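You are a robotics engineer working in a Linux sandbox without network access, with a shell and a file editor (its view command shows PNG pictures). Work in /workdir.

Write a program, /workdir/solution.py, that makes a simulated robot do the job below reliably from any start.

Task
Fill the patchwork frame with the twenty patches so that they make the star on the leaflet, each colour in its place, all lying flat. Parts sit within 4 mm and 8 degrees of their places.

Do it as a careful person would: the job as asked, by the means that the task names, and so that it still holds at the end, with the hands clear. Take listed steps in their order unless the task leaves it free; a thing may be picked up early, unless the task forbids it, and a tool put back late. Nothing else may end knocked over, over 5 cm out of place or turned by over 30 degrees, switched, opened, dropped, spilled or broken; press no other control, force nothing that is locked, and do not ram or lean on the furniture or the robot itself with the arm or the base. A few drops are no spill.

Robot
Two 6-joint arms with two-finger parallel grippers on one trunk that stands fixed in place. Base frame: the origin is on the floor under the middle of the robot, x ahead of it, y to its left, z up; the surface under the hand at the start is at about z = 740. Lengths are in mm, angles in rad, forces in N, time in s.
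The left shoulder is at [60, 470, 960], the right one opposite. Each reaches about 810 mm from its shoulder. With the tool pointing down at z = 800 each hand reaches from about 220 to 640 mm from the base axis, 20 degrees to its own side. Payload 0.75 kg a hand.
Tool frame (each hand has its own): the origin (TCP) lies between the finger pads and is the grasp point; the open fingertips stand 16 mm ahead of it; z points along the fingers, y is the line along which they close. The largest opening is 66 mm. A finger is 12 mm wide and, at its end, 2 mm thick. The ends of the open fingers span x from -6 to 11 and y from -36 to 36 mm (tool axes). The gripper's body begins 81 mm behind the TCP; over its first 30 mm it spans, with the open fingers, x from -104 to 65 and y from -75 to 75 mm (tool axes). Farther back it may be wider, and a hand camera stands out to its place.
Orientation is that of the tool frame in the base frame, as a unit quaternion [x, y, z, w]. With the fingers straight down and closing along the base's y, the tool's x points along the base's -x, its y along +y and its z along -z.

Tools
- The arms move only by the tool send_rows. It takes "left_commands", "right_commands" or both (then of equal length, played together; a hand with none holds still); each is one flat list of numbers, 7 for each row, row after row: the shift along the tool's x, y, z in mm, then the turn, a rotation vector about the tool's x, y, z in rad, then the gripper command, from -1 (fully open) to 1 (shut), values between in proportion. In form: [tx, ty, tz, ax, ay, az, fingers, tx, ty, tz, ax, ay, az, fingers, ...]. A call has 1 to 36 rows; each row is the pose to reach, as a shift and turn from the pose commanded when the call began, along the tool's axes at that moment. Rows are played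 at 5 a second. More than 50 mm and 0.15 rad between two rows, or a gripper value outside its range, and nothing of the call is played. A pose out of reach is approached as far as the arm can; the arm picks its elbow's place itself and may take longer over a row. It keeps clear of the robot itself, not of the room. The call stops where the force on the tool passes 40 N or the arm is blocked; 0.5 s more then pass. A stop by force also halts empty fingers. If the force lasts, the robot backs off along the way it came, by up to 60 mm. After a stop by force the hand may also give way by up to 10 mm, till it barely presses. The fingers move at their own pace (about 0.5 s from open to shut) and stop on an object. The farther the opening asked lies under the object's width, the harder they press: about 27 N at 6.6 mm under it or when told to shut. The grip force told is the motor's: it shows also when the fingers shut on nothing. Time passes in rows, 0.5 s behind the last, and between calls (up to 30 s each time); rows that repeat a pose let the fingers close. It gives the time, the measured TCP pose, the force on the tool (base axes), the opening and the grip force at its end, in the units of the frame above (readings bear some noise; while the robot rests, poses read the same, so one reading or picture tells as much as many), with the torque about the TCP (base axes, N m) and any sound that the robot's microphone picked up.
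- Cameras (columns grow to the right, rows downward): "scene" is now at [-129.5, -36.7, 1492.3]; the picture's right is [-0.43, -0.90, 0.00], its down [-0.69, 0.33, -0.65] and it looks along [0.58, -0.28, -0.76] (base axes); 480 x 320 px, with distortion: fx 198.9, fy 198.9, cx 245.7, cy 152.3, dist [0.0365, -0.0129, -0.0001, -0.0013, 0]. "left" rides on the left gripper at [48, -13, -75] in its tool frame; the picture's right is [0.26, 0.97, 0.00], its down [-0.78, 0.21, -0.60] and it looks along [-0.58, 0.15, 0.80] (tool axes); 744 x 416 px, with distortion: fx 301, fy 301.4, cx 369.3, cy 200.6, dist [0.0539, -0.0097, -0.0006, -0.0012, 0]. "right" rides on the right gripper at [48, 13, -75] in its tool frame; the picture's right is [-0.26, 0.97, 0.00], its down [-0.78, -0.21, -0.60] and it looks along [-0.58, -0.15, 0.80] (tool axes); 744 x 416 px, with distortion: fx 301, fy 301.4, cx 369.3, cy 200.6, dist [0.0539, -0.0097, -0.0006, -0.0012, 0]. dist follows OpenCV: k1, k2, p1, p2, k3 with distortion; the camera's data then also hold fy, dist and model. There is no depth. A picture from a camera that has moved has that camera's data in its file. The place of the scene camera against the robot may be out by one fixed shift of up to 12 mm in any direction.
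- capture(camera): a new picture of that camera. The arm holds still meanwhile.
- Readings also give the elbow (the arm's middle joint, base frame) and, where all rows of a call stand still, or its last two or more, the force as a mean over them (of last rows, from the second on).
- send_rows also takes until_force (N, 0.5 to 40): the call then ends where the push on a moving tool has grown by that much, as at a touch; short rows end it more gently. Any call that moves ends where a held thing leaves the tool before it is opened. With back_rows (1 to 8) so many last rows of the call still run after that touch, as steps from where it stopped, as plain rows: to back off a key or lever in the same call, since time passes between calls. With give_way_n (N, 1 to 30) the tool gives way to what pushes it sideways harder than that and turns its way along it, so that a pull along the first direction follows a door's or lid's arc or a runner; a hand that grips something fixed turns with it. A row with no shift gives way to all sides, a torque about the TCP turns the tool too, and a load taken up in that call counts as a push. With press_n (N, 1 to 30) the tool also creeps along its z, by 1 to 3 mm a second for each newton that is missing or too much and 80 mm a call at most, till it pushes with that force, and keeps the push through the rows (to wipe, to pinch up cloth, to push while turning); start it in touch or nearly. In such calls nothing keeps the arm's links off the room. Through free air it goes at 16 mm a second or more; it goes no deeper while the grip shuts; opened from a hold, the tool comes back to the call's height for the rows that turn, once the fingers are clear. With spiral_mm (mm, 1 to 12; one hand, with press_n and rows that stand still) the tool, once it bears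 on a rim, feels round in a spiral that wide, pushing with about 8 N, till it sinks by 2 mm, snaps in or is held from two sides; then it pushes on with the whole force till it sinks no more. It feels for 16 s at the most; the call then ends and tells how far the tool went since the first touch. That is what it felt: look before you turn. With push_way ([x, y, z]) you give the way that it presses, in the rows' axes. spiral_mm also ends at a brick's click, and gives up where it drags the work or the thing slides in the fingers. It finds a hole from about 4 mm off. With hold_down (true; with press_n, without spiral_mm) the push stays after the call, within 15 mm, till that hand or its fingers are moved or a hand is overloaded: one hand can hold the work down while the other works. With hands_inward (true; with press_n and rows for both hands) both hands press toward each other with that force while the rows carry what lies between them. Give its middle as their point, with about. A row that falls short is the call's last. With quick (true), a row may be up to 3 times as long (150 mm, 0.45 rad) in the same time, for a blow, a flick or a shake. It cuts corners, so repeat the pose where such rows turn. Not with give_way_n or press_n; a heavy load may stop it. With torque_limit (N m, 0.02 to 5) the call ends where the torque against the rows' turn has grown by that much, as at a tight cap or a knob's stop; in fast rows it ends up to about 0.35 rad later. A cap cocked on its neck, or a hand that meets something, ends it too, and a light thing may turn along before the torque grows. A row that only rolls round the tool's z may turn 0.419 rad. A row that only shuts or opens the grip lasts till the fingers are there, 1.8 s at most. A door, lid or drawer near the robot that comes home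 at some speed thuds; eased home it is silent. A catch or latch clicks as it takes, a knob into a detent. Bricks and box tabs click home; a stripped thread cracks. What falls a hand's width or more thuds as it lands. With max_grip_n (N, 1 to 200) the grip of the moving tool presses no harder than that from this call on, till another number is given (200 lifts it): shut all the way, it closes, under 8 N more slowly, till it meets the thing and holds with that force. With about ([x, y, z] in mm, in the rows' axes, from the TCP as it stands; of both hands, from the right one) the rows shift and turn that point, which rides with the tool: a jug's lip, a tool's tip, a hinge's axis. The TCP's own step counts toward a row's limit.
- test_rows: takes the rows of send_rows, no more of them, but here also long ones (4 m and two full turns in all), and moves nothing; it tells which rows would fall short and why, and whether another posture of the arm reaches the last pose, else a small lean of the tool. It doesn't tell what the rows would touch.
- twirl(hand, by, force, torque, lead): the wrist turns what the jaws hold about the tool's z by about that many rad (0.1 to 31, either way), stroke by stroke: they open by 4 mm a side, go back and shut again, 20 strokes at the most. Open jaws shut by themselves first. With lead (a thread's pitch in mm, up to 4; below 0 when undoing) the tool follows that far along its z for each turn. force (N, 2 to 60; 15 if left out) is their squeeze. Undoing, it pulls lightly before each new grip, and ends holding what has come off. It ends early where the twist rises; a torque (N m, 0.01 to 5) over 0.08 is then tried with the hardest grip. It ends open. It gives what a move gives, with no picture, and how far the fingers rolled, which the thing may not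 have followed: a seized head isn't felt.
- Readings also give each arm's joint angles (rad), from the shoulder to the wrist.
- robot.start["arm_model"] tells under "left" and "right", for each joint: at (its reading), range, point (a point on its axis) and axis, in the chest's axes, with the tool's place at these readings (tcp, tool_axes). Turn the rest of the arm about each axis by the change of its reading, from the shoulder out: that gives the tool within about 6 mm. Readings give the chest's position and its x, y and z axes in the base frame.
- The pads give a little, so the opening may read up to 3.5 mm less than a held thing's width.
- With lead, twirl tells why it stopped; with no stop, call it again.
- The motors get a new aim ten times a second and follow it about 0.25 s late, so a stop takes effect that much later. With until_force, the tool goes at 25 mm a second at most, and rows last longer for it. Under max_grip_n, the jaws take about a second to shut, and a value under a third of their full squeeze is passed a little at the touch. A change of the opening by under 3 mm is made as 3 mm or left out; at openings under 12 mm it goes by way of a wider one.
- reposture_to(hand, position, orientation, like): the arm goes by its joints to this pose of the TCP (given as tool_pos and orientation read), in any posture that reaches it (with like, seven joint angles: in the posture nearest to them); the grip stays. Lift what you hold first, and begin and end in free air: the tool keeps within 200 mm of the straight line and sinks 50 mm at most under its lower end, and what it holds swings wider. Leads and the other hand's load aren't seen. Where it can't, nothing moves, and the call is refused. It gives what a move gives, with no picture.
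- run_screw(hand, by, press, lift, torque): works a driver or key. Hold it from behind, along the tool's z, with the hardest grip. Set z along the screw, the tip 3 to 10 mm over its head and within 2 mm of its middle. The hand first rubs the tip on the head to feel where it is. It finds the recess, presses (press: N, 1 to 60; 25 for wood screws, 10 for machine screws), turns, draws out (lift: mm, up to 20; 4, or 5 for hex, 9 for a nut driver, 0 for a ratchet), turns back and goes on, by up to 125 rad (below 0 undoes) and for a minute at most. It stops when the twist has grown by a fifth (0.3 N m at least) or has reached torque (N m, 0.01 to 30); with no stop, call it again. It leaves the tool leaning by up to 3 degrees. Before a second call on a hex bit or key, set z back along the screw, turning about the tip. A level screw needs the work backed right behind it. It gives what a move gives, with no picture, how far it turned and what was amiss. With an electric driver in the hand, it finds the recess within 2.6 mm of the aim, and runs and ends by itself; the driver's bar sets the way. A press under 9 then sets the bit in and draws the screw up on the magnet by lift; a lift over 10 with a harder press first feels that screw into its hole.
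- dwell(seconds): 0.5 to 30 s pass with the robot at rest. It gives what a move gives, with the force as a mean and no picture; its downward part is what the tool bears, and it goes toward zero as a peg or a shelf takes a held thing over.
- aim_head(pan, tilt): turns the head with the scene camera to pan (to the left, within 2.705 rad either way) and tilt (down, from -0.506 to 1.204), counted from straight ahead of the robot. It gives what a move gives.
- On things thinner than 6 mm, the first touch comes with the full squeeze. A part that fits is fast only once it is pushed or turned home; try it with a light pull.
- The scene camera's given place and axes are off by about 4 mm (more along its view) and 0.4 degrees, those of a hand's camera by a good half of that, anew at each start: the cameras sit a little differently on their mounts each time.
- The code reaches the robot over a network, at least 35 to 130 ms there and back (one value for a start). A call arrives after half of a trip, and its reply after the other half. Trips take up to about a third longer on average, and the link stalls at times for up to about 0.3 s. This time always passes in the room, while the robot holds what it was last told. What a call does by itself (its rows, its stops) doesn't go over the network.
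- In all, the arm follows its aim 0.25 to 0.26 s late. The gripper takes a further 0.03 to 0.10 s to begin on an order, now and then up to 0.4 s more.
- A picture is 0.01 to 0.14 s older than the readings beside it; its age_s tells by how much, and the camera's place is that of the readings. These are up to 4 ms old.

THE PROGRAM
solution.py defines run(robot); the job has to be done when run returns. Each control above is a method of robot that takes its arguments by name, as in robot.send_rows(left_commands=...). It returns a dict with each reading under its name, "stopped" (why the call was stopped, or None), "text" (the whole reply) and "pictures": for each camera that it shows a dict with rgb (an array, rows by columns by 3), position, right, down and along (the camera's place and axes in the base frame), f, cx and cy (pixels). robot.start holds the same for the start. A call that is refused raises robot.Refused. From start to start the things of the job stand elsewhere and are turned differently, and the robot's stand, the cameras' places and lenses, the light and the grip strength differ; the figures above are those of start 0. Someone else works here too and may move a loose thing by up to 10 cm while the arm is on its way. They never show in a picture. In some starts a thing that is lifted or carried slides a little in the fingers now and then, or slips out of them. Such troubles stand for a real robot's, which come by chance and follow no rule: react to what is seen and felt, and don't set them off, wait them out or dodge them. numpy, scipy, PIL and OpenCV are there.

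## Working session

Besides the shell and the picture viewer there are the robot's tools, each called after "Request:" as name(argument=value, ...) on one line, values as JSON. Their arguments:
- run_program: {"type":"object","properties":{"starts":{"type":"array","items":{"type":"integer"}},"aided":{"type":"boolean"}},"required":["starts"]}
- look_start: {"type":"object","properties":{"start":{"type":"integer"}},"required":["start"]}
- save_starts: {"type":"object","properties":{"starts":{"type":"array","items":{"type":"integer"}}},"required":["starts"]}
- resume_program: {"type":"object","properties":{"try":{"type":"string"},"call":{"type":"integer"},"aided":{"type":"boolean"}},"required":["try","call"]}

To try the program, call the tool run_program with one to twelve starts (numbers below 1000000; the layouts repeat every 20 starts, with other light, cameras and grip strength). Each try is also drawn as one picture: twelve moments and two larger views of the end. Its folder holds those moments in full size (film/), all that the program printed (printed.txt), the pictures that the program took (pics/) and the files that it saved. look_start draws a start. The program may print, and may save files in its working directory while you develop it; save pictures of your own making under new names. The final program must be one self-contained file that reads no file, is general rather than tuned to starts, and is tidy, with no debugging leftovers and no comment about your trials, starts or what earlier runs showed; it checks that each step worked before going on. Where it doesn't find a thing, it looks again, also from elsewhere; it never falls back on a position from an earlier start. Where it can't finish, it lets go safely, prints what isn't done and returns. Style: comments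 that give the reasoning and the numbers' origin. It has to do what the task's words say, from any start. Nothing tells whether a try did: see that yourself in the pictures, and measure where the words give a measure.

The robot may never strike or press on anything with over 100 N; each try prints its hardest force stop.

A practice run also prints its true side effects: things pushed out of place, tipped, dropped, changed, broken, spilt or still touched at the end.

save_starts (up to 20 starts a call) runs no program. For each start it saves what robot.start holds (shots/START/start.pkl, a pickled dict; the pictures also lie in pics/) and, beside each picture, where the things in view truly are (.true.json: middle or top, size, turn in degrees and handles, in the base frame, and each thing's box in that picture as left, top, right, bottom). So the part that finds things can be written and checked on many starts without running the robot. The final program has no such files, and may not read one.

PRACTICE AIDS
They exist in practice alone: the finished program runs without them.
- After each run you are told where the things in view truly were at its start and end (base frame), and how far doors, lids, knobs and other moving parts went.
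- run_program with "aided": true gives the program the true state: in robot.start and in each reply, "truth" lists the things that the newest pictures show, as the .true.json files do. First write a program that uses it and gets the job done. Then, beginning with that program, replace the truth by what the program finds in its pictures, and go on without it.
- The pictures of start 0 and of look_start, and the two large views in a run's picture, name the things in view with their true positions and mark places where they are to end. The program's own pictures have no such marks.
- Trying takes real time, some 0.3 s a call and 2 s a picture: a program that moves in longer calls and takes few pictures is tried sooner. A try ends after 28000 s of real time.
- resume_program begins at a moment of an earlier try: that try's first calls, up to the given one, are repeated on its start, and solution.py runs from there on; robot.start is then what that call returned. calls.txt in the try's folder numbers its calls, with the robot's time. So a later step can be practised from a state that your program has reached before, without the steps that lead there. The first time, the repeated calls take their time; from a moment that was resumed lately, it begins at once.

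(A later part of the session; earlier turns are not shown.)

View /workdir/v/a.png

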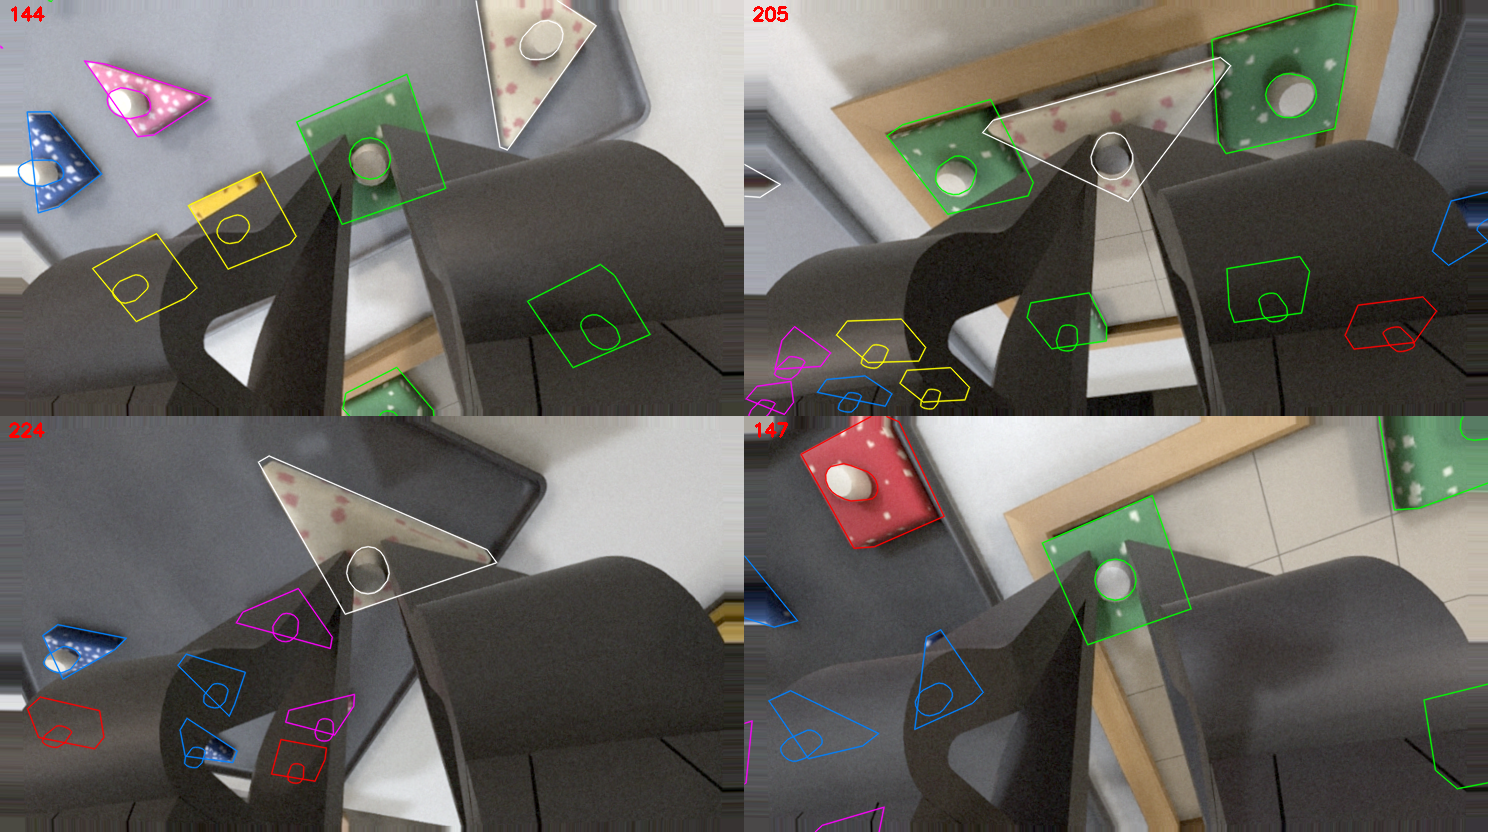

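```bash
cd /workdir && wc -l src/* && cat src/a_arm.py
```

```text
  362 src/a_arm.py
  391 src/b_vision.py
  182 src/c_patch.py
  174 src/d_hand.py
   72 src/dev.py
  135 src/e_plan.py
  449 src/f_job.py
 1765 total
import itertools

import cv2
import numpy as np
from scipy.ndimage import gaussian_filter1d
from scipy.optimize import least_squares
from scipy.spatial import ConvexHull
from scipy.spatial.transform import Rotation


# ----------------------------------------------------------------------------
# Geometry
# ----------------------------------------------------------------------------

def turn_about(axis, angle):
    """Rotation matrices about x, y or z (axis 0, 1, 2) for any array of angles."""
    angle = np.asarray(angle, float)
    i, j = (axis + 1) % 3, (axis + 2) % 3
    m = np.zeros(angle.shape + (3, 3))
    m[..., axis, axis] = 1
    m[..., i, i] = m[..., j, j] = np.cos(angle)
    m[..., j, i] = np.sin(angle)
    m[..., i, j] = -np.sin(angle)
    return m


def rz(angle):
    return turn_about(2, angle)


def ry(angle):
    return turn_about(1, angle)


def exp_rot(vector):
    return Rotation.from_rotvec(vector).as_matrix()


def log_rot(matrix):
    return Rotation.from_matrix(matrix).as_rotvec()


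def apply(matrix, vector):
    return np.einsum("...ij,...j->...i", matrix, np.asarray(vector, float))


def wrap(angle, period=2 * np.pi):
    return (angle + period / 2) % period - period / 2


def pose(rotation=np.eye(3), position=(0, 0, 0)):
    m = np.eye(4)
    m[:3, :3] = rotation
    m[:3, 3] = position
    return m


def inverse(m):
    return pose(m[:3, :3].T, -m[:3, :3].T @ m[:3, 3])


def carry(m, points):
    return np.asarray(points, float) @ m[:3, :3].T + m[:3, 3]


def flat_pose(x, y, z, yaw):
    return pose(rz(yaw), (x, y, z))


def levelled(m, z):
    return flat_pose(m[0, 3], m[1, 3], z, yaw_of(m))


def raised(m, by):
    return pose(position=(0, 0, by)) @ m


def yaw_of(m):
    return np.arctan2(m[1, 0] - m[0, 1], m[0, 0] + m[1, 1])


def tool_axes(yaw, lean):
    """Tool pointing down, closing line level. The camera looks towards `yaw`;
    a positive lean swings the fingers towards the camera's side, which puts the
    camera on top."""
    return rz(yaw) @ ry(np.pi + np.asarray(lean, float))


def yaw_and_lean(axes):
    yaw = np.arctan2(-axes[0, 1], axes[1, 1])
    along = rz(-yaw) @ axes[:, 2]
    return yaw, np.arctan2(-along[0], -along[2])


# ----------------------------------------------------------------------------
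# One arm: kinematics and motion
# ----------------------------------------------------------------------------

JOINTS = [0, 1, 3, 4, 5, 6]      # the third of the seven listed joints is fixed
FULL_OPENING = 66.0
# Half width of each joint's friction band (rad), from slow steps to and fro.
FRICTION = np.array([4.5, 11.5, 8.0, 2.5, 3.0, 4.5]) * 1e-3
# Scatter of where a joint comes to rest (rad); 3 mrad in the wrist is 0.6 mm at the tip.
SCATTER = np.array([1.3, 2.0, 1.8, 2.7, 3.5, 3.0]) * 1e-3
# Under the arm's weight the shoulder and the elbow rest this far below their aim (rad).
SAG = np.array([0, 16.0, 9.0, 0, 0, 0]) * 1e-3
# Hand cameras in the tool frame, as the robot reports them (position, rotation vector).
MOUNT = {"right": ([47.6, 12.7, -74.8], [-0.447, -0.583, 1.760]),
         "left": ([47.7, -12.4, -74.6], [-0.5445, -0.419, 1.265])}


class Stopped(Exception):
    """A move ended early, on a force or an obstacle."""


class Arm:
    """Joint angles here are in a common sign convention for both arms. `q` is
    what the motors read; the links truly stand at q + offset."""

    def __init__(self, robot, side):
        self.robot, self.side = robot, side
        self._take_model(robot.start)
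        self.given_mount = pose(exp_rot(MOUNT[side][1]), MOUNT[side][0])
        self.offset = np.zeros(6)
        self.mount = self.given_mount.copy()
        self._read(robot.start)
        self.opening = FULL_OPENING
        self.band = np.stack([np.zeros(6), FRICTION], axis=1)
        self._resync()

    def _take_model(self, start):
        """Unwind the given model to its zero pose, where the arm stands straight
        up with axes z, y, y, z, y, z, and read the link lengths off it."""
        model = start["arm_model"][self.side]
        points, axes = np.array(model["point"])[JOINTS], np.array(model["axis"])[JOINTS]
        m, straight, self.sign = np.eye(4), [], np.ones(6)
        for i, angle in enumerate(np.array(model["at"])[JOINTS]):
            straight.append(carry(m, points[i]))
            self.sign[i] = np.sign((m[:3, :3] @ axes[i])[[2, 1, 1, 2, 1, 2][i]])
            r = exp_rot(-angle * axes[i] / np.linalg.norm(axes[i]))
            m = m @ pose(r, points[i] - r @ points[i])
        self.shoulder = straight[1] + start["chest position"]
        self.upper = (straight[2] - straight[1]) * [1, 0, 1]
        self.fore = straight[4][2] - straight[2][2]
        self.hand = carry(m, model["tcp"])[2] - straight[4][2]
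        self.limits = np.sort(np.array(model["range"])[JOINTS] * self.sign[:, None], axis=1)

    def forward(self, q):
        q = np.asarray(q, float)
        upper = rz(q[..., 0]) @ ry(q[..., 1])
        fore = upper @ ry(q[..., 2])
        axes = fore @ rz(q[..., 3]) @ ry(q[..., 4]) @ rz(q[..., 5])
        m = np.zeros(q.shape[:-1] + (4, 4))
        m[..., :3, :3] = axes
        m[..., :3, 3] = (self.shoulder + upper @ self.upper + fore[..., 2] * self.fore
                         + axes[..., 2] * self.hand)
        m[..., 3, 3] = 1
        return m

    def solve(self, position, axes):
        """Elbow-up joint angles for any array of tool poses, and whether each is
        usable: 3 to 5 degrees inside the limits, to leave room for friction and
        small corrections, and with the elbow bent by 20 degrees or more."""
        wrist = position - axes[..., 2] * self.hand - self.shoulder
        out, up = np.hypot(wrist[..., 0], wrist[..., 1]), wrist[..., 2]
        a, b, d = np.linalg.norm(self.upper), self.fore, np.hypot(out, up)
        crank = np.arctan2(self.upper[0], self.upper[2])
        bend = np.arccos(np.clip((d * d - a * a - b * b) / (2 * a * b), -1, 1))
        q1 = np.arctan2(wrist[..., 1], wrist[..., 0])
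        q2 = np.arctan2(out, up) - np.arctan2(b * np.sin(bend), a + b * np.cos(bend)) - crank
        q3 = bend + crank
        m = np.swapaxes(rz(q1) @ ry(q2 + q3), -1, -2) @ axes
        q = np.stack([q1, q2, q3, np.arctan2(m[..., 1, 2], m[..., 0, 2]),
                      np.arccos(np.clip(m[..., 2, 2], -1, 1)),
                      np.arctan2(m[..., 2, 1], -m[..., 2, 0])], axis=-1) - self.offset
        return q, bend

    def within_reach(self, position, axes, slack=1.0):
        q, bend = self.solve(position, axes)
        margin = slack * np.array([0.05, 0.05, 0.05, 0.05, 0.05, 0.1])
        inside = (q > self.limits[:, 0] + margin) & (q < self.limits[:, 1] - margin)
        return (inside.all(axis=-1) & (bend > 0.25 + 0.13 * slack)
                & (q[..., 4] > 0.4) & (np.abs(q[..., 3]) < 1.4))

    def jacobian(self, q, point=(0, 0, 0)):
        """Shift of a point of the tool and turn of the tool, per joint."""
        h = 1e-5
        m = self.forward(np.vstack([q, q + h * np.eye(6)]))
        p = m[:, :3, :3] @ np.asarray(point, float) + m[:, :3, 3]
        return np.hstack([p[1:] - p[0], log_rot(m[1:, :3, :3] @ m[0, :3, :3].T)]).T / h

    def match(self, q, tool, turn_sigma):
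        """The angles are told to 1 mrad only (0.5 mm at the hand), poses more
        finely: adjust q to a pose that was told."""
        now = self.forward(q)
        weight = 1 / np.array([0.05] * 3 + [turn_sigma] * 3)
        miss = np.r_[tool[:3, 3] - now[:3, 3], log_rot(tool[:3, :3] @ now[:3, :3].T)] * weight
        j = self.jacobian(q) * weight[:, None]
        return q + np.linalg.solve(j.T @ j + np.eye(6) / 2e-3 ** 2, j.T @ miss)

    def _read(self, reply):
        told = pose(Rotation.from_quat(reply[self.side + "_orientation"]).as_matrix(),
                    reply[self.side + "_tool_pos"])
        q = np.array(reply[self.side + "_joint angles"])[JOINTS] * self.sign
        self.q = self.match(q, told, 1e-3)
        self.width = reply[self.side + "_width"]

    def _resync(self):
        """The robot's commanded pose is not told; after a stop it is about where
        the arm stands."""
        self.commanded = self.q - SAG
        self.band[:, 0] = SAG
        self.band_cov = np.array([np.diag([w * w, (0.2 * w) ** 2]) for w in FRICTION])

    @property
    def tool(self):
        return self.forward(self.q + self.offset)

    def _play(self, aims, opening=None, **options):
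        """Command a list of joint angles, one a row; steps too long for a row are split."""
        self.opening = self.opening if opening is None else opening
        path = [self.commanded]
        for aim in aims:
            step = inverse(self.forward(path[-1])) @ self.forward(aim)
            parts = max(np.linalg.norm(step[:3, 3]) / 46, np.linalg.norm(log_rot(step[:3, :3])) / 0.14)
            path += list(np.linspace(path[-1], aim, int(parts) + 2)[1:])
        poses, first = self.forward(path), 1
        while first < len(path):
            # Rows are relative to the call's start: keep each call under half a turn.
            origin, rows = inverse(self.forward(self.commanded)), []
            for i in range(first, min(first + 36, len(path))):
                step = origin @ poses[i]
                turn = log_rot(step[:3, :3])
                if rows and np.linalg.norm(turn) > 2.8:
                    break
                rows += [*step[:3, 3], *turn, 1 - 2 * self.opening / FULL_OPENING]
            first += len(rows) // 7
            reply = self.robot.send_rows(**{self.side + "_commands": [float(v) for v in rows]}, **options)
            self._read(reply)
            self.commanded = path[first - 1]
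            if reply["stopped"] or any("out of reach" in key for key in reply):
                self._resync()
                raise Stopped(reply["stopped"] or "out of reach")

    def _learn_friction(self, before, aim, way):
        """A joint that has moved rests at aim + bias - way * half width. A small
        Kalman filter per joint follows both as the posture changes."""
        moved = self.q - before
        travel = min(np.abs(moved[:3]).sum() + 0.2 * np.abs(moved[3:]).sum(), 0.6)
        for j in range(6):
            cov = self.band_cov[j] + np.diag([(0.3e-3 + 5e-3 * travel) ** 2, (1.5e-3 * travel) ** 2])
            if way[j]:
                h = np.array([1.0, -way[j]])
                miss = self.q[j] - aim[j] - h @ self.band[j]
                # A joint that stayed put only tells that its band is wider than the push.
                if moved[j] * way[j] > 0.7e-3 or miss * way[j] < 0:
                    gain = cov @ h / (h @ cov @ h + SCATTER[j] ** 2)
                    self.band[j] += gain * np.clip(miss, -0.02, 0.02)
                    cov = cov - np.outer(gain, h @ cov)
            self.band_cov[j] = cov
        self.band[:, 1] = np.clip(self.band[:, 1], 0.4 * FRICTION, 2 * FRICTION)

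    def drive(self, path, opening=None, learn=True):
        """Follow motor angles. Each joint is led by its friction; at the end the
        command returns to the middle of the band, so that nothing creeps on."""
        before = self.q.copy()
        path = np.vstack([before, path])
        steps = np.diff(path, axis=0)
        way, aims = np.zeros(6), []
        for target, step in zip(path[1:], steps):
            way = np.where(np.abs(step) > 1e-4, np.sign(step), way)
            aims.append(target - self.band[:, 0] + way * self.band[:, 1])
        rest = path[-1] - self.band[:, 0]
        self._play(aims + [aims[-1]] * 2 + [rest], opening)
        if learn:
            # Only joints that did not just turn back have surely reached the band's edge.
            steady = np.abs(path[-1] - path[max(0, len(path) - 5)]) >= 0.8 * np.abs(steps[-4:]).sum(axis=0)
            self._learn_friction(before, aims[-1], way * steady)

    def _cylinder(self, tool):
        """Radius and bearing from the shoulder, height, spin of the hand against
        that bearing, and lean. Paths straight in these never wind the last joint
        past its end."""
        out = tool[:3, 3] - self.shoulder
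        bearing = np.arctan2(out[1], out[0])
        yaw, lean = yaw_and_lean(tool[:3, :3])
        roll = self.solve(tool[:3, 3], tool[:3, :3])[0][5] + self.offset[5]
        return np.array([np.hypot(out[0], out[1]), bearing, tool[2, 3],
                         -roll + wrap(yaw - bearing + roll), lean])

    def _from_cylinder(self, c):
        position = np.stack([self.shoulder[0] + c[:, 0] * np.cos(c[:, 1]),
                             self.shoulder[1] + c[:, 0] * np.sin(c[:, 1]), c[:, 2]], axis=1)
        return position, tool_axes(c[:, 1] + c[:, 3], c[:, 4])

    def too_far(self, position, axes):
        """Where a path has to be drawn in towards the shoulder."""
        q, bend = self.solve(position, axes)
        return (bend < 0.27) | (q[:, 1] > self.limits[1, 1] - 0.02)

    def route(self, stops, start=None, stride=36.0):
        """Motor angles along a path through tool poses, at most `stride` mm and
        0.11 rad a row, slower at the end."""
        start = self.tool if start is None else start
        path = []
        for a, b in zip([start] + stops[:-1], stops):
            ca, cb = self._cylinder(a), self._cylinder(b)
            c = ca + np.linspace(0, 1, 200)[:, None] * (cb - ca)
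            for _ in range(60):
                position, axes = self._from_cylinder(c)
                too_far = self.too_far(position, axes)
                if not too_far.any():
                    break
                c[too_far, 0] -= 3
            # The little that yaw and lean do not describe is blended in along the way.
            rest = [log_rot(m[:3, :3] @ r.T) for m, r in ((a, axes[0]), (b, axes[-1]))]
            axes = exp_rot(rest[0] + np.linspace(0, 1, 200)[:, None] * (rest[1] - rest[0])) @ axes
            turns = np.linalg.norm(log_rot(axes[1:] @ np.swapaxes(axes[:-1], 1, 2)), axis=1)
            length = np.r_[0, np.cumsum(np.maximum(
                np.linalg.norm(np.diff(position, axis=0), axis=1) / stride, turns / 0.11))]
            marks = np.linspace(0, length[-1], int(length[-1]) + 2)[1:]
            if b is stops[-1] and length[-1] > 0.3:
                marks = np.insert(marks, -1, marks[-1] - 0.25 * marks[0])
            picks = np.minimum(np.searchsorted(length, marks - 1e-9), 199)
            path += list(self.solve(position[picks], axes[picks])[0])
        return np.clip(path, self.limits[:, 0] + 0.025, self.limits[:, 1] - 0.025)

    def travel(self, *stops, opening=None, stride=36.0):
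        self.drive(self.route(list(stops), stride=stride), opening)

    def nudge(self, target, point, hold_height=False, stride=4.0, learn=True):
        """Bring a point of the tool to its place at `target` with few joints. The
        shoulder's pitch gives the height and the wrist the rest: the wrist's
        friction band is 1 mm at the fingertips against 3 mm for the big joints,
        and 1 mm sideways costs only a quarter degree of lean."""
        now = self.tool
        miss = np.r_[carry(target, point) - carry(now, point), log_rot(target[:3, :3] @ now[:3, :3].T)]
        j = self.jacobian(self.q + self.offset, point)
        rows, joints = ([0, 1, 5], [3, 4, 5]) if hold_height else ([0, 1, 2, 5], [1, 3, 4, 5])
        step = np.zeros(6)
        step[joints] = np.linalg.solve(j[np.ix_(rows, joints)], miss[rows])
        if np.linalg.norm((miss - j @ step)[3:5]) > 0.017:
            step = np.linalg.solve(j, miss)
        step[np.abs(step) < [4e-4, 4e-4, 4e-4, 5e-4, 5e-4, 3e-3]] = 0
        count = int(max(np.linalg.norm(miss[:3]) / stride, np.abs(step).max() / 0.06)) + 1
        path = self.q + np.linspace(0, 1, count + 1)[1:, None] * step
        self.drive(np.clip(path, self.limits[:, 0] + 0.015, self.limits[:, 1] - 0.015), learn=learn)

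    def settle(self, target, point, across=0.4, height=0.8, tries=5):
        """Nudge until the readings put the point within the tolerances."""
        for _ in range(tries + 1):
            now = self.tool
            miss = carry(target, point) - carry(now, point)
            twist = abs(log_rot(target[:3, :3] @ now[:3, :3].T)[2])
            if np.hypot(*miss[:2]) < across and abs(miss[2]) < height and twist < 0.02 * across:
                return True
            if _ < tries:
                self.nudge(target, point, hold_height=abs(miss[2]) < height)
        return False

    def fingers(self, opening, rows=3, **options):
        self._play([self.commanded] * rows, opening, **options)
```

```bash
cd /workdir && cat src/b_vision.py
```

```text
# ----------------------------------------------------------------------------
# Pictures and edge fitting
# ----------------------------------------------------------------------------

TABLE_Z = 740.0
# The finger on the tool's +y side, fully shut, as two convex pieces (mm, tool frame),
# triangulated from the hand cameras' pictures at several openings.
FINGER = (np.array([(7.5, 0, 16.3), (-2.5, 0, 16.3), (7.5, 2, 16.3), (-2.5, 2, 16.3),
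                    (20.5, 28.5, -45), (-23, 6, -45), (19, 5.5, -45)]),
          np.array([(15, 6, -33), (25, 28, -44), (27, 44, -60), (0, 6, -30), (-42, 6, -60), (0, 60, -60)]))


def finger_pieces(opening):
    return [(piece + [0, opening / 2, 0]) * [1, side, 1] for piece in FINGER for side in (-1, 1)]


def disc(radius):
    return cv2.getStructuringElement(cv2.MORPH_ELLIPSE, (2 * int(radius) + 1,) * 2)


def grow(mask, radius):
    return cv2.dilate(mask.astype(np.uint8), disc(radius)) > 0


def ramp(value, zero, one):
    return np.clip((value - zero) / (one - zero), 0, 1)


def sample(image, pixels):
    """Bilinear lookup at an array of (column, row); zero outside the image."""
    flat = np.asarray(pixels, np.float32).reshape(len(pixels), -1, 2)
    values = cv2.remap(image.astype(np.float32, copy=False), flat, None, cv2.INTER_LINEAR)
    return values.reshape(np.shape(pixels)[:-1] + image.shape[2:])


def fill_hull(image, pixels, value):
    hull = cv2.convexHull(np.round(np.clip(pixels, -5e3, 5e3) * 16).astype(np.int32))
    cv2.fillConvexPoly(image, hull, value, shift=4)


class Picture:
    """An undistorted picture. `place` is the camera's pose in the base frame and
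    `clear` marks the pixels that show the room and not the fingers."""

    def __init__(self, told):
        self.focal = np.array([told["f"], told.get("fy", told["f"])])
        self.centre = np.array([told["cx"], told["cy"]])
        k = np.array([[self.focal[0], 0, self.centre[0]], [0, self.focal[1], self.centre[1]], [0, 0, 1]])
        self.shape = told["rgb"].shape[:2]
        source, _ = cv2.initUndistortRectifyMap(k, np.array(told.get("dist", [0] * 5), float), None, k,
                                                self.shape[::-1], cv2.CV_32FC2)
        self.rgb = cv2.remap(told["rgb"].astype(np.float32), source, None, cv2.INTER_LINEAR,
                             borderMode=cv2.BORDER_REPLICATE)
        self.clear = ((source > 1) & (source < np.array(self.shape[::-1]) - 2)).all(axis=-1)
        axes = Rotation.from_matrix(np.transpose([told["right"], told["down"], told["along"]]))
        self.place = pose(axes.as_matrix(), told["position"])

    def pixels(self, points, place=None):
        seen = carry(inverse(self.place if place is None else place), points)
        return seen[..., :2] / np.maximum(seen[..., 2:], 1) * self.focal + self.centre

    def on_plane(self, pixels, z):
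        flat = (np.asarray(pixels, float) - self.centre) / self.focal
        rays = np.concatenate([flat, np.ones_like(flat[..., :1])], axis=-1) @ self.place[:3, :3].T
        return self.place[:3, 3] + rays * (z - self.place[2, 3]) / np.minimum(rays[..., 2:], -1e-3)

    def hide_fingers(self, mount, opening, margin):
        fingers = np.zeros(self.shape, np.uint8)
        for piece in finger_pieces(opening):
            fill_hull(fingers, self.pixels(piece, mount), 1)
        self.clear &= ~grow(fingers, margin)

    def usable(self, strips):
        """Along each strip: is the picture clear for 3 px on either side?"""
        clear = sample(self.clear, strips[:, :, 2]) > 0.99
        return clear & shifted(clear, 6) & shifted(clear, -6)

    def table_white(self, middle, radius):
        """The table is the brightest large surface around the work, and nearly neutral."""
        rows, columns = np.mgrid[:self.shape[0]:3, :self.shape[1]:3]
        ground = self.on_plane(np.stack([columns, rows], axis=-1), TABLE_Z)
        near = (np.linalg.norm(ground[..., :2] - middle, axis=-1) < radius) & self.clear[::3, ::3]
        colours = self.rgb[::3, ::3][near if near.sum() > 100 else self.clear[::3, ::3]]
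        level = colours.min(axis=1)
        return np.median(colours[level > 0.85 * np.percentile(level, 95)], axis=0)

    def balance(self, white):
        """Colours relative to the table's white. Shade leaves the two log ratios
        nearly as they are; the constant keeps grain in the dark from passing for colour."""
        self.colour = self.rgb / white.astype(np.float32)
        smooth = cv2.GaussianBlur(self.colour, (0, 0), 0.8)
        self.light = smooth.mean(axis=-1)
        logs = np.log(smooth + 0.04)
        self.redness = logs[..., 0] - logs[..., 1]
        self.blueness = logs[..., 2] - logs[..., 1]
        self.likeness = {}

    def wood(self):
        warmth = self.redness - self.blueness
        share = self.redness / np.maximum(warmth, 0.1)
        return (ramp(warmth, 0.35, 0.55) * ramp(warmth, 1.35, 1.15)
                * ramp(share, 0.15, 0.25) * ramp(share, 0.75, 0.6))


def ground_grid(x_range, y_range, step, z):
    x, y = np.meshgrid(np.arange(*x_range, step), np.arange(*y_range, step), indexing="ij")
    return np.stack([x, y, np.full(x.shape, float(z))], axis=-1)


def moved_by(place, change):
    """A pose shifted and turned (six numbers) in its own axes."""
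    return place @ pose(exp_rot(change[3:]), change[:3])


def difference(place, other):
    step = inverse(place) @ other
    return np.r_[step[:3, 3], log_rot(step[:3, :3])]


class Solid:
    """A convex body, given by its corners."""

    def __init__(self, corners):
        self.corners = np.array(corners, float)
        self.planes = np.unique(ConvexHull(self.corners).equations.round(5), axis=0)

    def outline(self, picture, place):
        """The ends of the edges that bound it in a picture, each with its outward direction."""
        pixels = picture.pixels(carry(place, self.corners))
        ring = cv2.convexHull(pixels.astype(np.float32), returnPoints=False)[:, 0]
        ends = [(self.corners[i], self.corners[j]) for i, j in zip(ring, np.roll(ring, 1))]
        return [(a, b, 0.01 * (a + b - 2 * self.corners.mean(axis=0))) for a, b in ends]

    def blocks(self, place, eye, points):
        """Which of the lines of sight from `eye` to `points` pass through it?"""
        first, last = (carry(inverse(place), p) @ self.planes[:, :3].T + self.planes[:, 3] for p in (eye, points))
        crossing = first / np.where(first == last, 1e-9, first - last)
        enters = np.where(first > 0, np.where(last > 0, 1, crossing), 0).max(axis=-1)
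        return enters < np.where((last > 0) & (first <= 0), crossing, 1).min(axis=-1)


def in_sight(picture, points, solids):
    """Which points aren't hidden behind any of the (solid, pose) pairs? A body that a
    point merely touches doesn't count."""
    eye = picture.place[:3, 3]
    short = points + 0.015 * (eye - points)
    visible = np.ones(len(points), bool)
    for solid, place in solids:
        visible &= ~solid.blocks(place, eye, short)
    return visible


class Edges:
    """Points on the model's edges (in the thing's own frame), with the direction of
    the edge and the direction that points out of the thing."""

    def __init__(self, segments, spacing):
        rows = []
        for a, b, outward, kind in segments:
            length = np.linalg.norm(b - a)
            count = max(int(length / spacing), 1)
            rows += [(a + (b - a) * (i + 0.5) / count, (b - a) / length, outward, kind) for i in range(count)]
        self.points, self.along, self.outward, self.kind = (np.array(column) for column in zip(*rows))

    def profiles(self, picture, place, reach):
        """Where each point falls in the picture, its outward normal there, the offsets
        along that normal, and pixels to sample: per point, offset and step along the edge."""
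        at = picture.pixels(carry(place, self.points))
        along = picture.pixels(carry(place, self.points + self.along)) - at
        along /= np.linalg.norm(along, axis=1, keepdims=True) + 1e-9
        normal = along[:, ::-1] * [-1, 1]
        outward = picture.pixels(carry(place, self.points + self.outward)) - at
        normal *= np.sign((outward * normal).sum(axis=1, keepdims=True))
        offsets = np.arange(-reach - 6, reach + 6.1, 0.5)
        strips = (at[:, None, None] + offsets[:, None, None] * normal[:, None, None]
                  + np.arange(-2, 3)[:, None] * along[:, None, None])
        return at, normal, offsets, strips


def shifted(profiles, steps):
    return np.roll(profiles, -steps, axis=1)


def step_response(colours, likeness):
    """High where the colour changes sharply and the thing's own colour lies on the inner
    side only. The colour change alone sets the exact position: it isn't biased by blur."""
    slope = np.linalg.norm(gaussian_filter1d(colours, 2, axis=1, order=1), axis=-1)
    slope /= colours.mean(axis=(1, 2))[:, None] + 0.1
    inner = np.mean([shifted(likeness, -k) for k in range(4, 10)], axis=0)
    outer = np.mean([shifted(likeness, k) for k in range(4, 12)], axis=0)
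    return slope / (slope + 0.05) * ramp(inner - outer, 0.1, 0.45), slope


def strongest(response, sharp, offsets, reach):
    """Offset and strength of each profile's best peak, with a mild liking for near ones."""
    peak = (sharp >= shifted(sharp, 1)) & (sharp > shifted(sharp, -1)) & (np.abs(offsets) <= reach)
    score = np.where(peak, response, 0)
    best, i = (score * (1 - 0.4 * (offsets / reach) ** 2)).argmax(axis=1).clip(1, len(offsets) - 2), np.arange(len(score))
    a, b, c = sharp[i, best - 1], sharp[i, best], sharp[i, best + 1]
    return offsets[best] + 0.25 * (a - c) / np.minimum(a - 2 * b + c, -1e-9), score[i, best]


class Fit:
    """A pose found in one picture, its covariance, the number of edge points that
    agree with it and their share of those that should be visible."""

    def __init__(self, place, covariance, hits, share):
        self.place, self.covariance, self.hits, self.share = place, covariance, hits, share


def fit_edges(picture, prior, sigma, measure, reaches):
    """Move a pose until the model's edges lie on the picture's, with a shrinking search
    range. `measure(place, reach)` gives model points, their pixels, normals, weights
    and the number of points that were looked at."""
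    place, covariance, hits, looked = prior, np.diag(sigma ** 2), 0, 0
    for reach in reaches:
        points, found, normal, weight, looked = measure(place, reach)
        if len(points) < 6:
            return Fit(place, np.diag(sigma ** 2), 0, 0.0)
        for scale in np.array([0.6, 0.4, 0.3, 0.2, 0.2, 0.2]) * reach:
            at = picture.pixels(carry(place, points))
            miss = ((found - at) * normal).sum(axis=1)
            slopes = np.stack([((picture.pixels(carry(moved_by(place, 1e-4 * e), points)) - at) * normal).sum(axis=1)
                               for e in np.eye(6)], axis=1) / 1e-4
            # Neighbouring points share their errors, so each counts as one of 1 px at best.
            w = weight / (1 + (miss / scale) ** 2) ** 2 / max(1, scale) ** 2
            covariance = np.linalg.inv(slopes.T @ (slopes * w[:, None]) + np.diag(sigma ** -2))
            place = moved_by(place, covariance @ (slopes.T @ (w * miss) - difference(prior, place) / sigma ** 2))
        hits = int((np.abs(miss) < 1.2).sum())
    return Fit(place, covariance, hits, hits / max(looked, 1))


# ----------------------------------------------------------------------------
# The frame
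# ----------------------------------------------------------------------------

# Measured in the hand cameras' pictures (mm). The frame's origin is the middle of its floor.
FLOOR_Z = 748.0
CELL = 40.0
INNER, OUTER, RIM = 80.35, 95.0, 7.3
RIM_EDGE, GRID_LINE = 0, 1


def frame_edges(eye):
    """The rim's outline as seen from `eye` (frame coordinates), and the floor's grid."""
    segments = []
    for quarter in range(4):
        turn = rz(quarter * np.pi / 2)
        out = (turn.T @ eye)[0]
        lines = [(OUTER, RIM if out < OUTER else TABLE_Z - FLOOR_Z, OUTER - 2, 1, RIM_EDGE),
                 (INNER, 0 if out < INNER else RIM, INNER - 2, -1, RIM_EDGE)]
        segments += [(turn @ [x, -half, z], turn @ [x, half, z], turn @ [side, 0, 0], kind)
                     for x, z, half, side, kind in lines]
        if quarter < 2:
            segments += [(turn @ [x, y + 3, 0], turn @ [x, y + CELL - 3, 0], turn[:, 0], GRID_LINE)
                         for x in (-CELL, 0, CELL) for y in np.arange(-2, 2) * CELL]
    return Edges(segments, 3.0)


RIM_BAR = Solid(list(itertools.product((INNER, OUTER), (-OUTER, OUTER), (0, RIM))))


def rim_solids(frame):
    return [(RIM_BAR, frame @ pose(rz(quarter * np.pi / 2))) for quarter in range(4)]


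def search_frame(picture, middle, radius):
    """Slide a square ring over the wood-coloured parts of the picture, seen from above.
    Gives the best pose and how well the visible part of the ring is filled (0 to 1)."""
    step, half = 3.0, 111.0
    grid = ground_grid(middle[0] + np.array([-1, 1]) * (radius + half),
                       middle[1] + np.array([-1, 1]) * (radius + half), step, FLOOR_Z + RIM / 2)
    pixels = picture.pixels(grid)
    clear = sample(picture.clear, pixels)
    wood = sample(picture.wood(), pixels) * clear
    local = ground_grid((-half, half + 1), (-half, half + 1), step, 0)
    best = (-np.inf, None, 0.0)
    for yaw in np.radians(np.arange(-45, 45, 3.0)):
        out = np.abs(local @ rz(yaw)).max(axis=-1)
        ring = ((out > INNER) & (out < OUTER)).astype(np.float32)
        beside = ((out < INNER - 10) | ((out > OUTER + 8) & (out < half))).astype(np.float32)
        on, visible = (cv2.matchTemplate(image, ring / ring.sum(), cv2.TM_CCORR) for image in (wood, clear))
        off = cv2.matchTemplate(wood, beside / beside.sum(), cv2.TM_CCORR)
        score = on - 0.25 * visible - 2 * off
        i, j = np.unravel_index(score.argmax(), score.shape)
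        if score[i, j] > best[0]:
            x, y, _ = grid[i, j] + half
            best = (score[i, j], flat_pose(x, y, FLOOR_Z, yaw), (on[i, j] - 2 * off[i, j]) / max(visible[i, j], 0.3))
    return best[1:]


def fit_frame(picture, prior, sigma, reaches, solids=()):
    layers = np.dstack([picture.colour, picture.wood()])

    def measure(place, reach):
        edges = frame_edges(carry(inverse(place), picture.place[:3, 3]))
        at, normal, offsets, strips = edges.profiles(picture, place, reach)
        profiles = sample(layers, strips).mean(axis=2)
        usable = picture.usable(strips) & in_sight(picture, carry(place, edges.points), solids)[:, None]
        response, sharp = step_response(profiles[..., :3], profiles[..., 3])
        # The grid is thin dark lines; they all look alike, so they join in only at the end.
        dip = gaussian_filter1d(np.log(profiles[..., :3].mean(axis=-1) + 0.03), 2, axis=1, order=2)
        line = (edges.kind == GRID_LINE)[:, None]
        response = np.where(line, np.maximum(dip, 0) / (np.abs(dip) + 0.01) * (profiles[..., 3] < 0.5), response)
        offset, strength = strongest(response * usable, np.where(line, dip, sharp), offsets, reach)
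        looked = usable[:, len(offsets) // 2] & (~line[:, 0] | (reach < 9))
        good = looked & (strength > 0.25)
        return (edges.points[good], (at + offset[:, None] * normal)[good], normal[good],
                np.where(line[good, 0], 1.0, 0.5), looked.sum())

    return fit_edges(picture, prior, sigma, measure, reaches)


# ----------------------------------------------------------------------------
# The table: trays and leaflet, from the scene camera
# ----------------------------------------------------------------------------

TRAY_Z = 744.0
TRAY_HALF = np.array([157.0, 124.0])
LEAFLET_LEAN = 0.2     # it stands leaning back; mm per mm of height, on the safe side


class Table:
    """Where the trays lie, where the top is bare, and from which x on the leaflet is in the way."""

    STEP = 5.0
    FAR = 780.0      # beyond any reach

    def __init__(self, picture, frame):
        self.grid = ground_grid((100, 1000), (-900, 700), self.STEP, TABLE_Z)
        pixels = picture.pixels(self.grid)
        light, warmth = sample(picture.light, pixels), sample(picture.redness - picture.blueness, pixels)
        near_frame = np.abs(carry(inverse(frame), self.grid)[..., :2]).max(axis=-1) < OUTER + 15
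        self.trays = self._find_trays(light, frame)
        self.bare = (light > 0.75) & ~near_frame
        middle = np.mean([tray[1, 3] for tray in self.trays] or [frame[1, 3]])
        self.fence = self._find_leaflet(
            (warmth > 0.12) & (light > 0.3) & ~near_frame & (self.tray_depth(self.grid) < -5)
            & (self.grid[..., 0] > frame[0, 3]) & (np.abs(self.grid[..., 1] - middle) < 320))

    def _find_leaflet(self, warm):
        """Its pictures are warm-coloured areas larger than any patch. Seen on the table's plane they
        begin at its foot, behind a white border of 20 mm; paler pictures add up to 170 mm at a side."""
        _, labels, stats, _ = cv2.connectedComponentsWithStats(warm.astype(np.uint8))
        x, y, _ = self.grid[warm & (stats[labels, cv2.CC_STAT_AREA] * self.STEP ** 2 > 4500)].T
        strips = self.grid[0, :, 1]
        if not len(x):
            return np.full(len(strips), self.FAR)
        foot, slope = max(((x - slope * (y - y.mean())).min(), slope) for slope in np.arange(-0.3, 0.31, 0.02))
        beside = np.maximum(y.min() - strips, strips - y.max()) > 170
        return np.where(beside, self.FAR, foot - 20 + slope * (strips - y.mean()))

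    def _find_trays(self, light, frame):
        """One on each side of the frame: a rectangle whose four sides are all darker within than without."""
        local = ground_grid((-200, 201), (-200, 201), self.STEP, 0)
        found = {}
        for yaw in np.radians(np.arange(-16, 17, 1.0)):
            turned, score = (local @ rz(yaw))[..., :2], 0
            for axis, sign in itertools.product((0, 1), (-1, 1)):
                out = sign * turned[..., axis] - TRAY_HALF[axis]
                side = out * np.exp(-(out / 9) ** 2) * (np.abs(turned[..., 1 - axis]) < TRAY_HALF[1 - axis] - 10)
                contrast = cv2.filter2D(light, -1, 2 * side / np.abs(side).sum())
                score = score + np.sqrt(np.maximum(contrast, 0))
            for sign in (-1, 1):
                beside = (np.abs(self.grid[..., :2] - frame[:2, 3] - [0, sign * 260]) < [200, 150]).all(axis=-1)
                at = np.unravel_index(np.where(beside, score, 0).argmax(), score.shape)
                if score[at] > found.get(sign, (0.8,))[0]:
                    found[sign] = score[at], flat_pose(*self.grid[at][:2], TRAY_Z, yaw)
        return [tray for _, tray in found.values()]

    def tray_depth(self, points):
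        """How far points lie inside a tray's outline; negative outside."""
        return np.max([(TRAY_HALF - np.abs(carry(inverse(tray), points)[..., :2])).min(axis=-1)
                       for tray in self.trays] or [np.full(np.shape(points)[:-1], -1e3)], axis=0)

    def level(self, point):
        return TRAY_Z if self.tray_depth(point) > 0 else TABLE_Z

    def cell_of(self, points):
        """Column and row in the grid, as `sample` takes them."""
        return (np.asarray(points)[..., 1::-1] - self.grid[0, 0, 1::-1]) / self.STEP

    def make_room(self, place):
        """Where a patch lies, the leaflet doesn't stand."""
        beside = np.abs(self.grid[0, :, 1] - place[1, 3]) < 50
        self.fence[beside] = np.maximum(self.fence[beside], place[0, 3] + 30)

    def room(self, points):
        """How far points lie in front of the leaflet."""
        strip = np.clip(self.cell_of(points)[..., 0], 0, len(self.fence) - 1).astype(int)
        return self.fence[strip] + LEAFLET_LEAN * (points[..., 2] - TABLE_Z) - points[..., 0]
```

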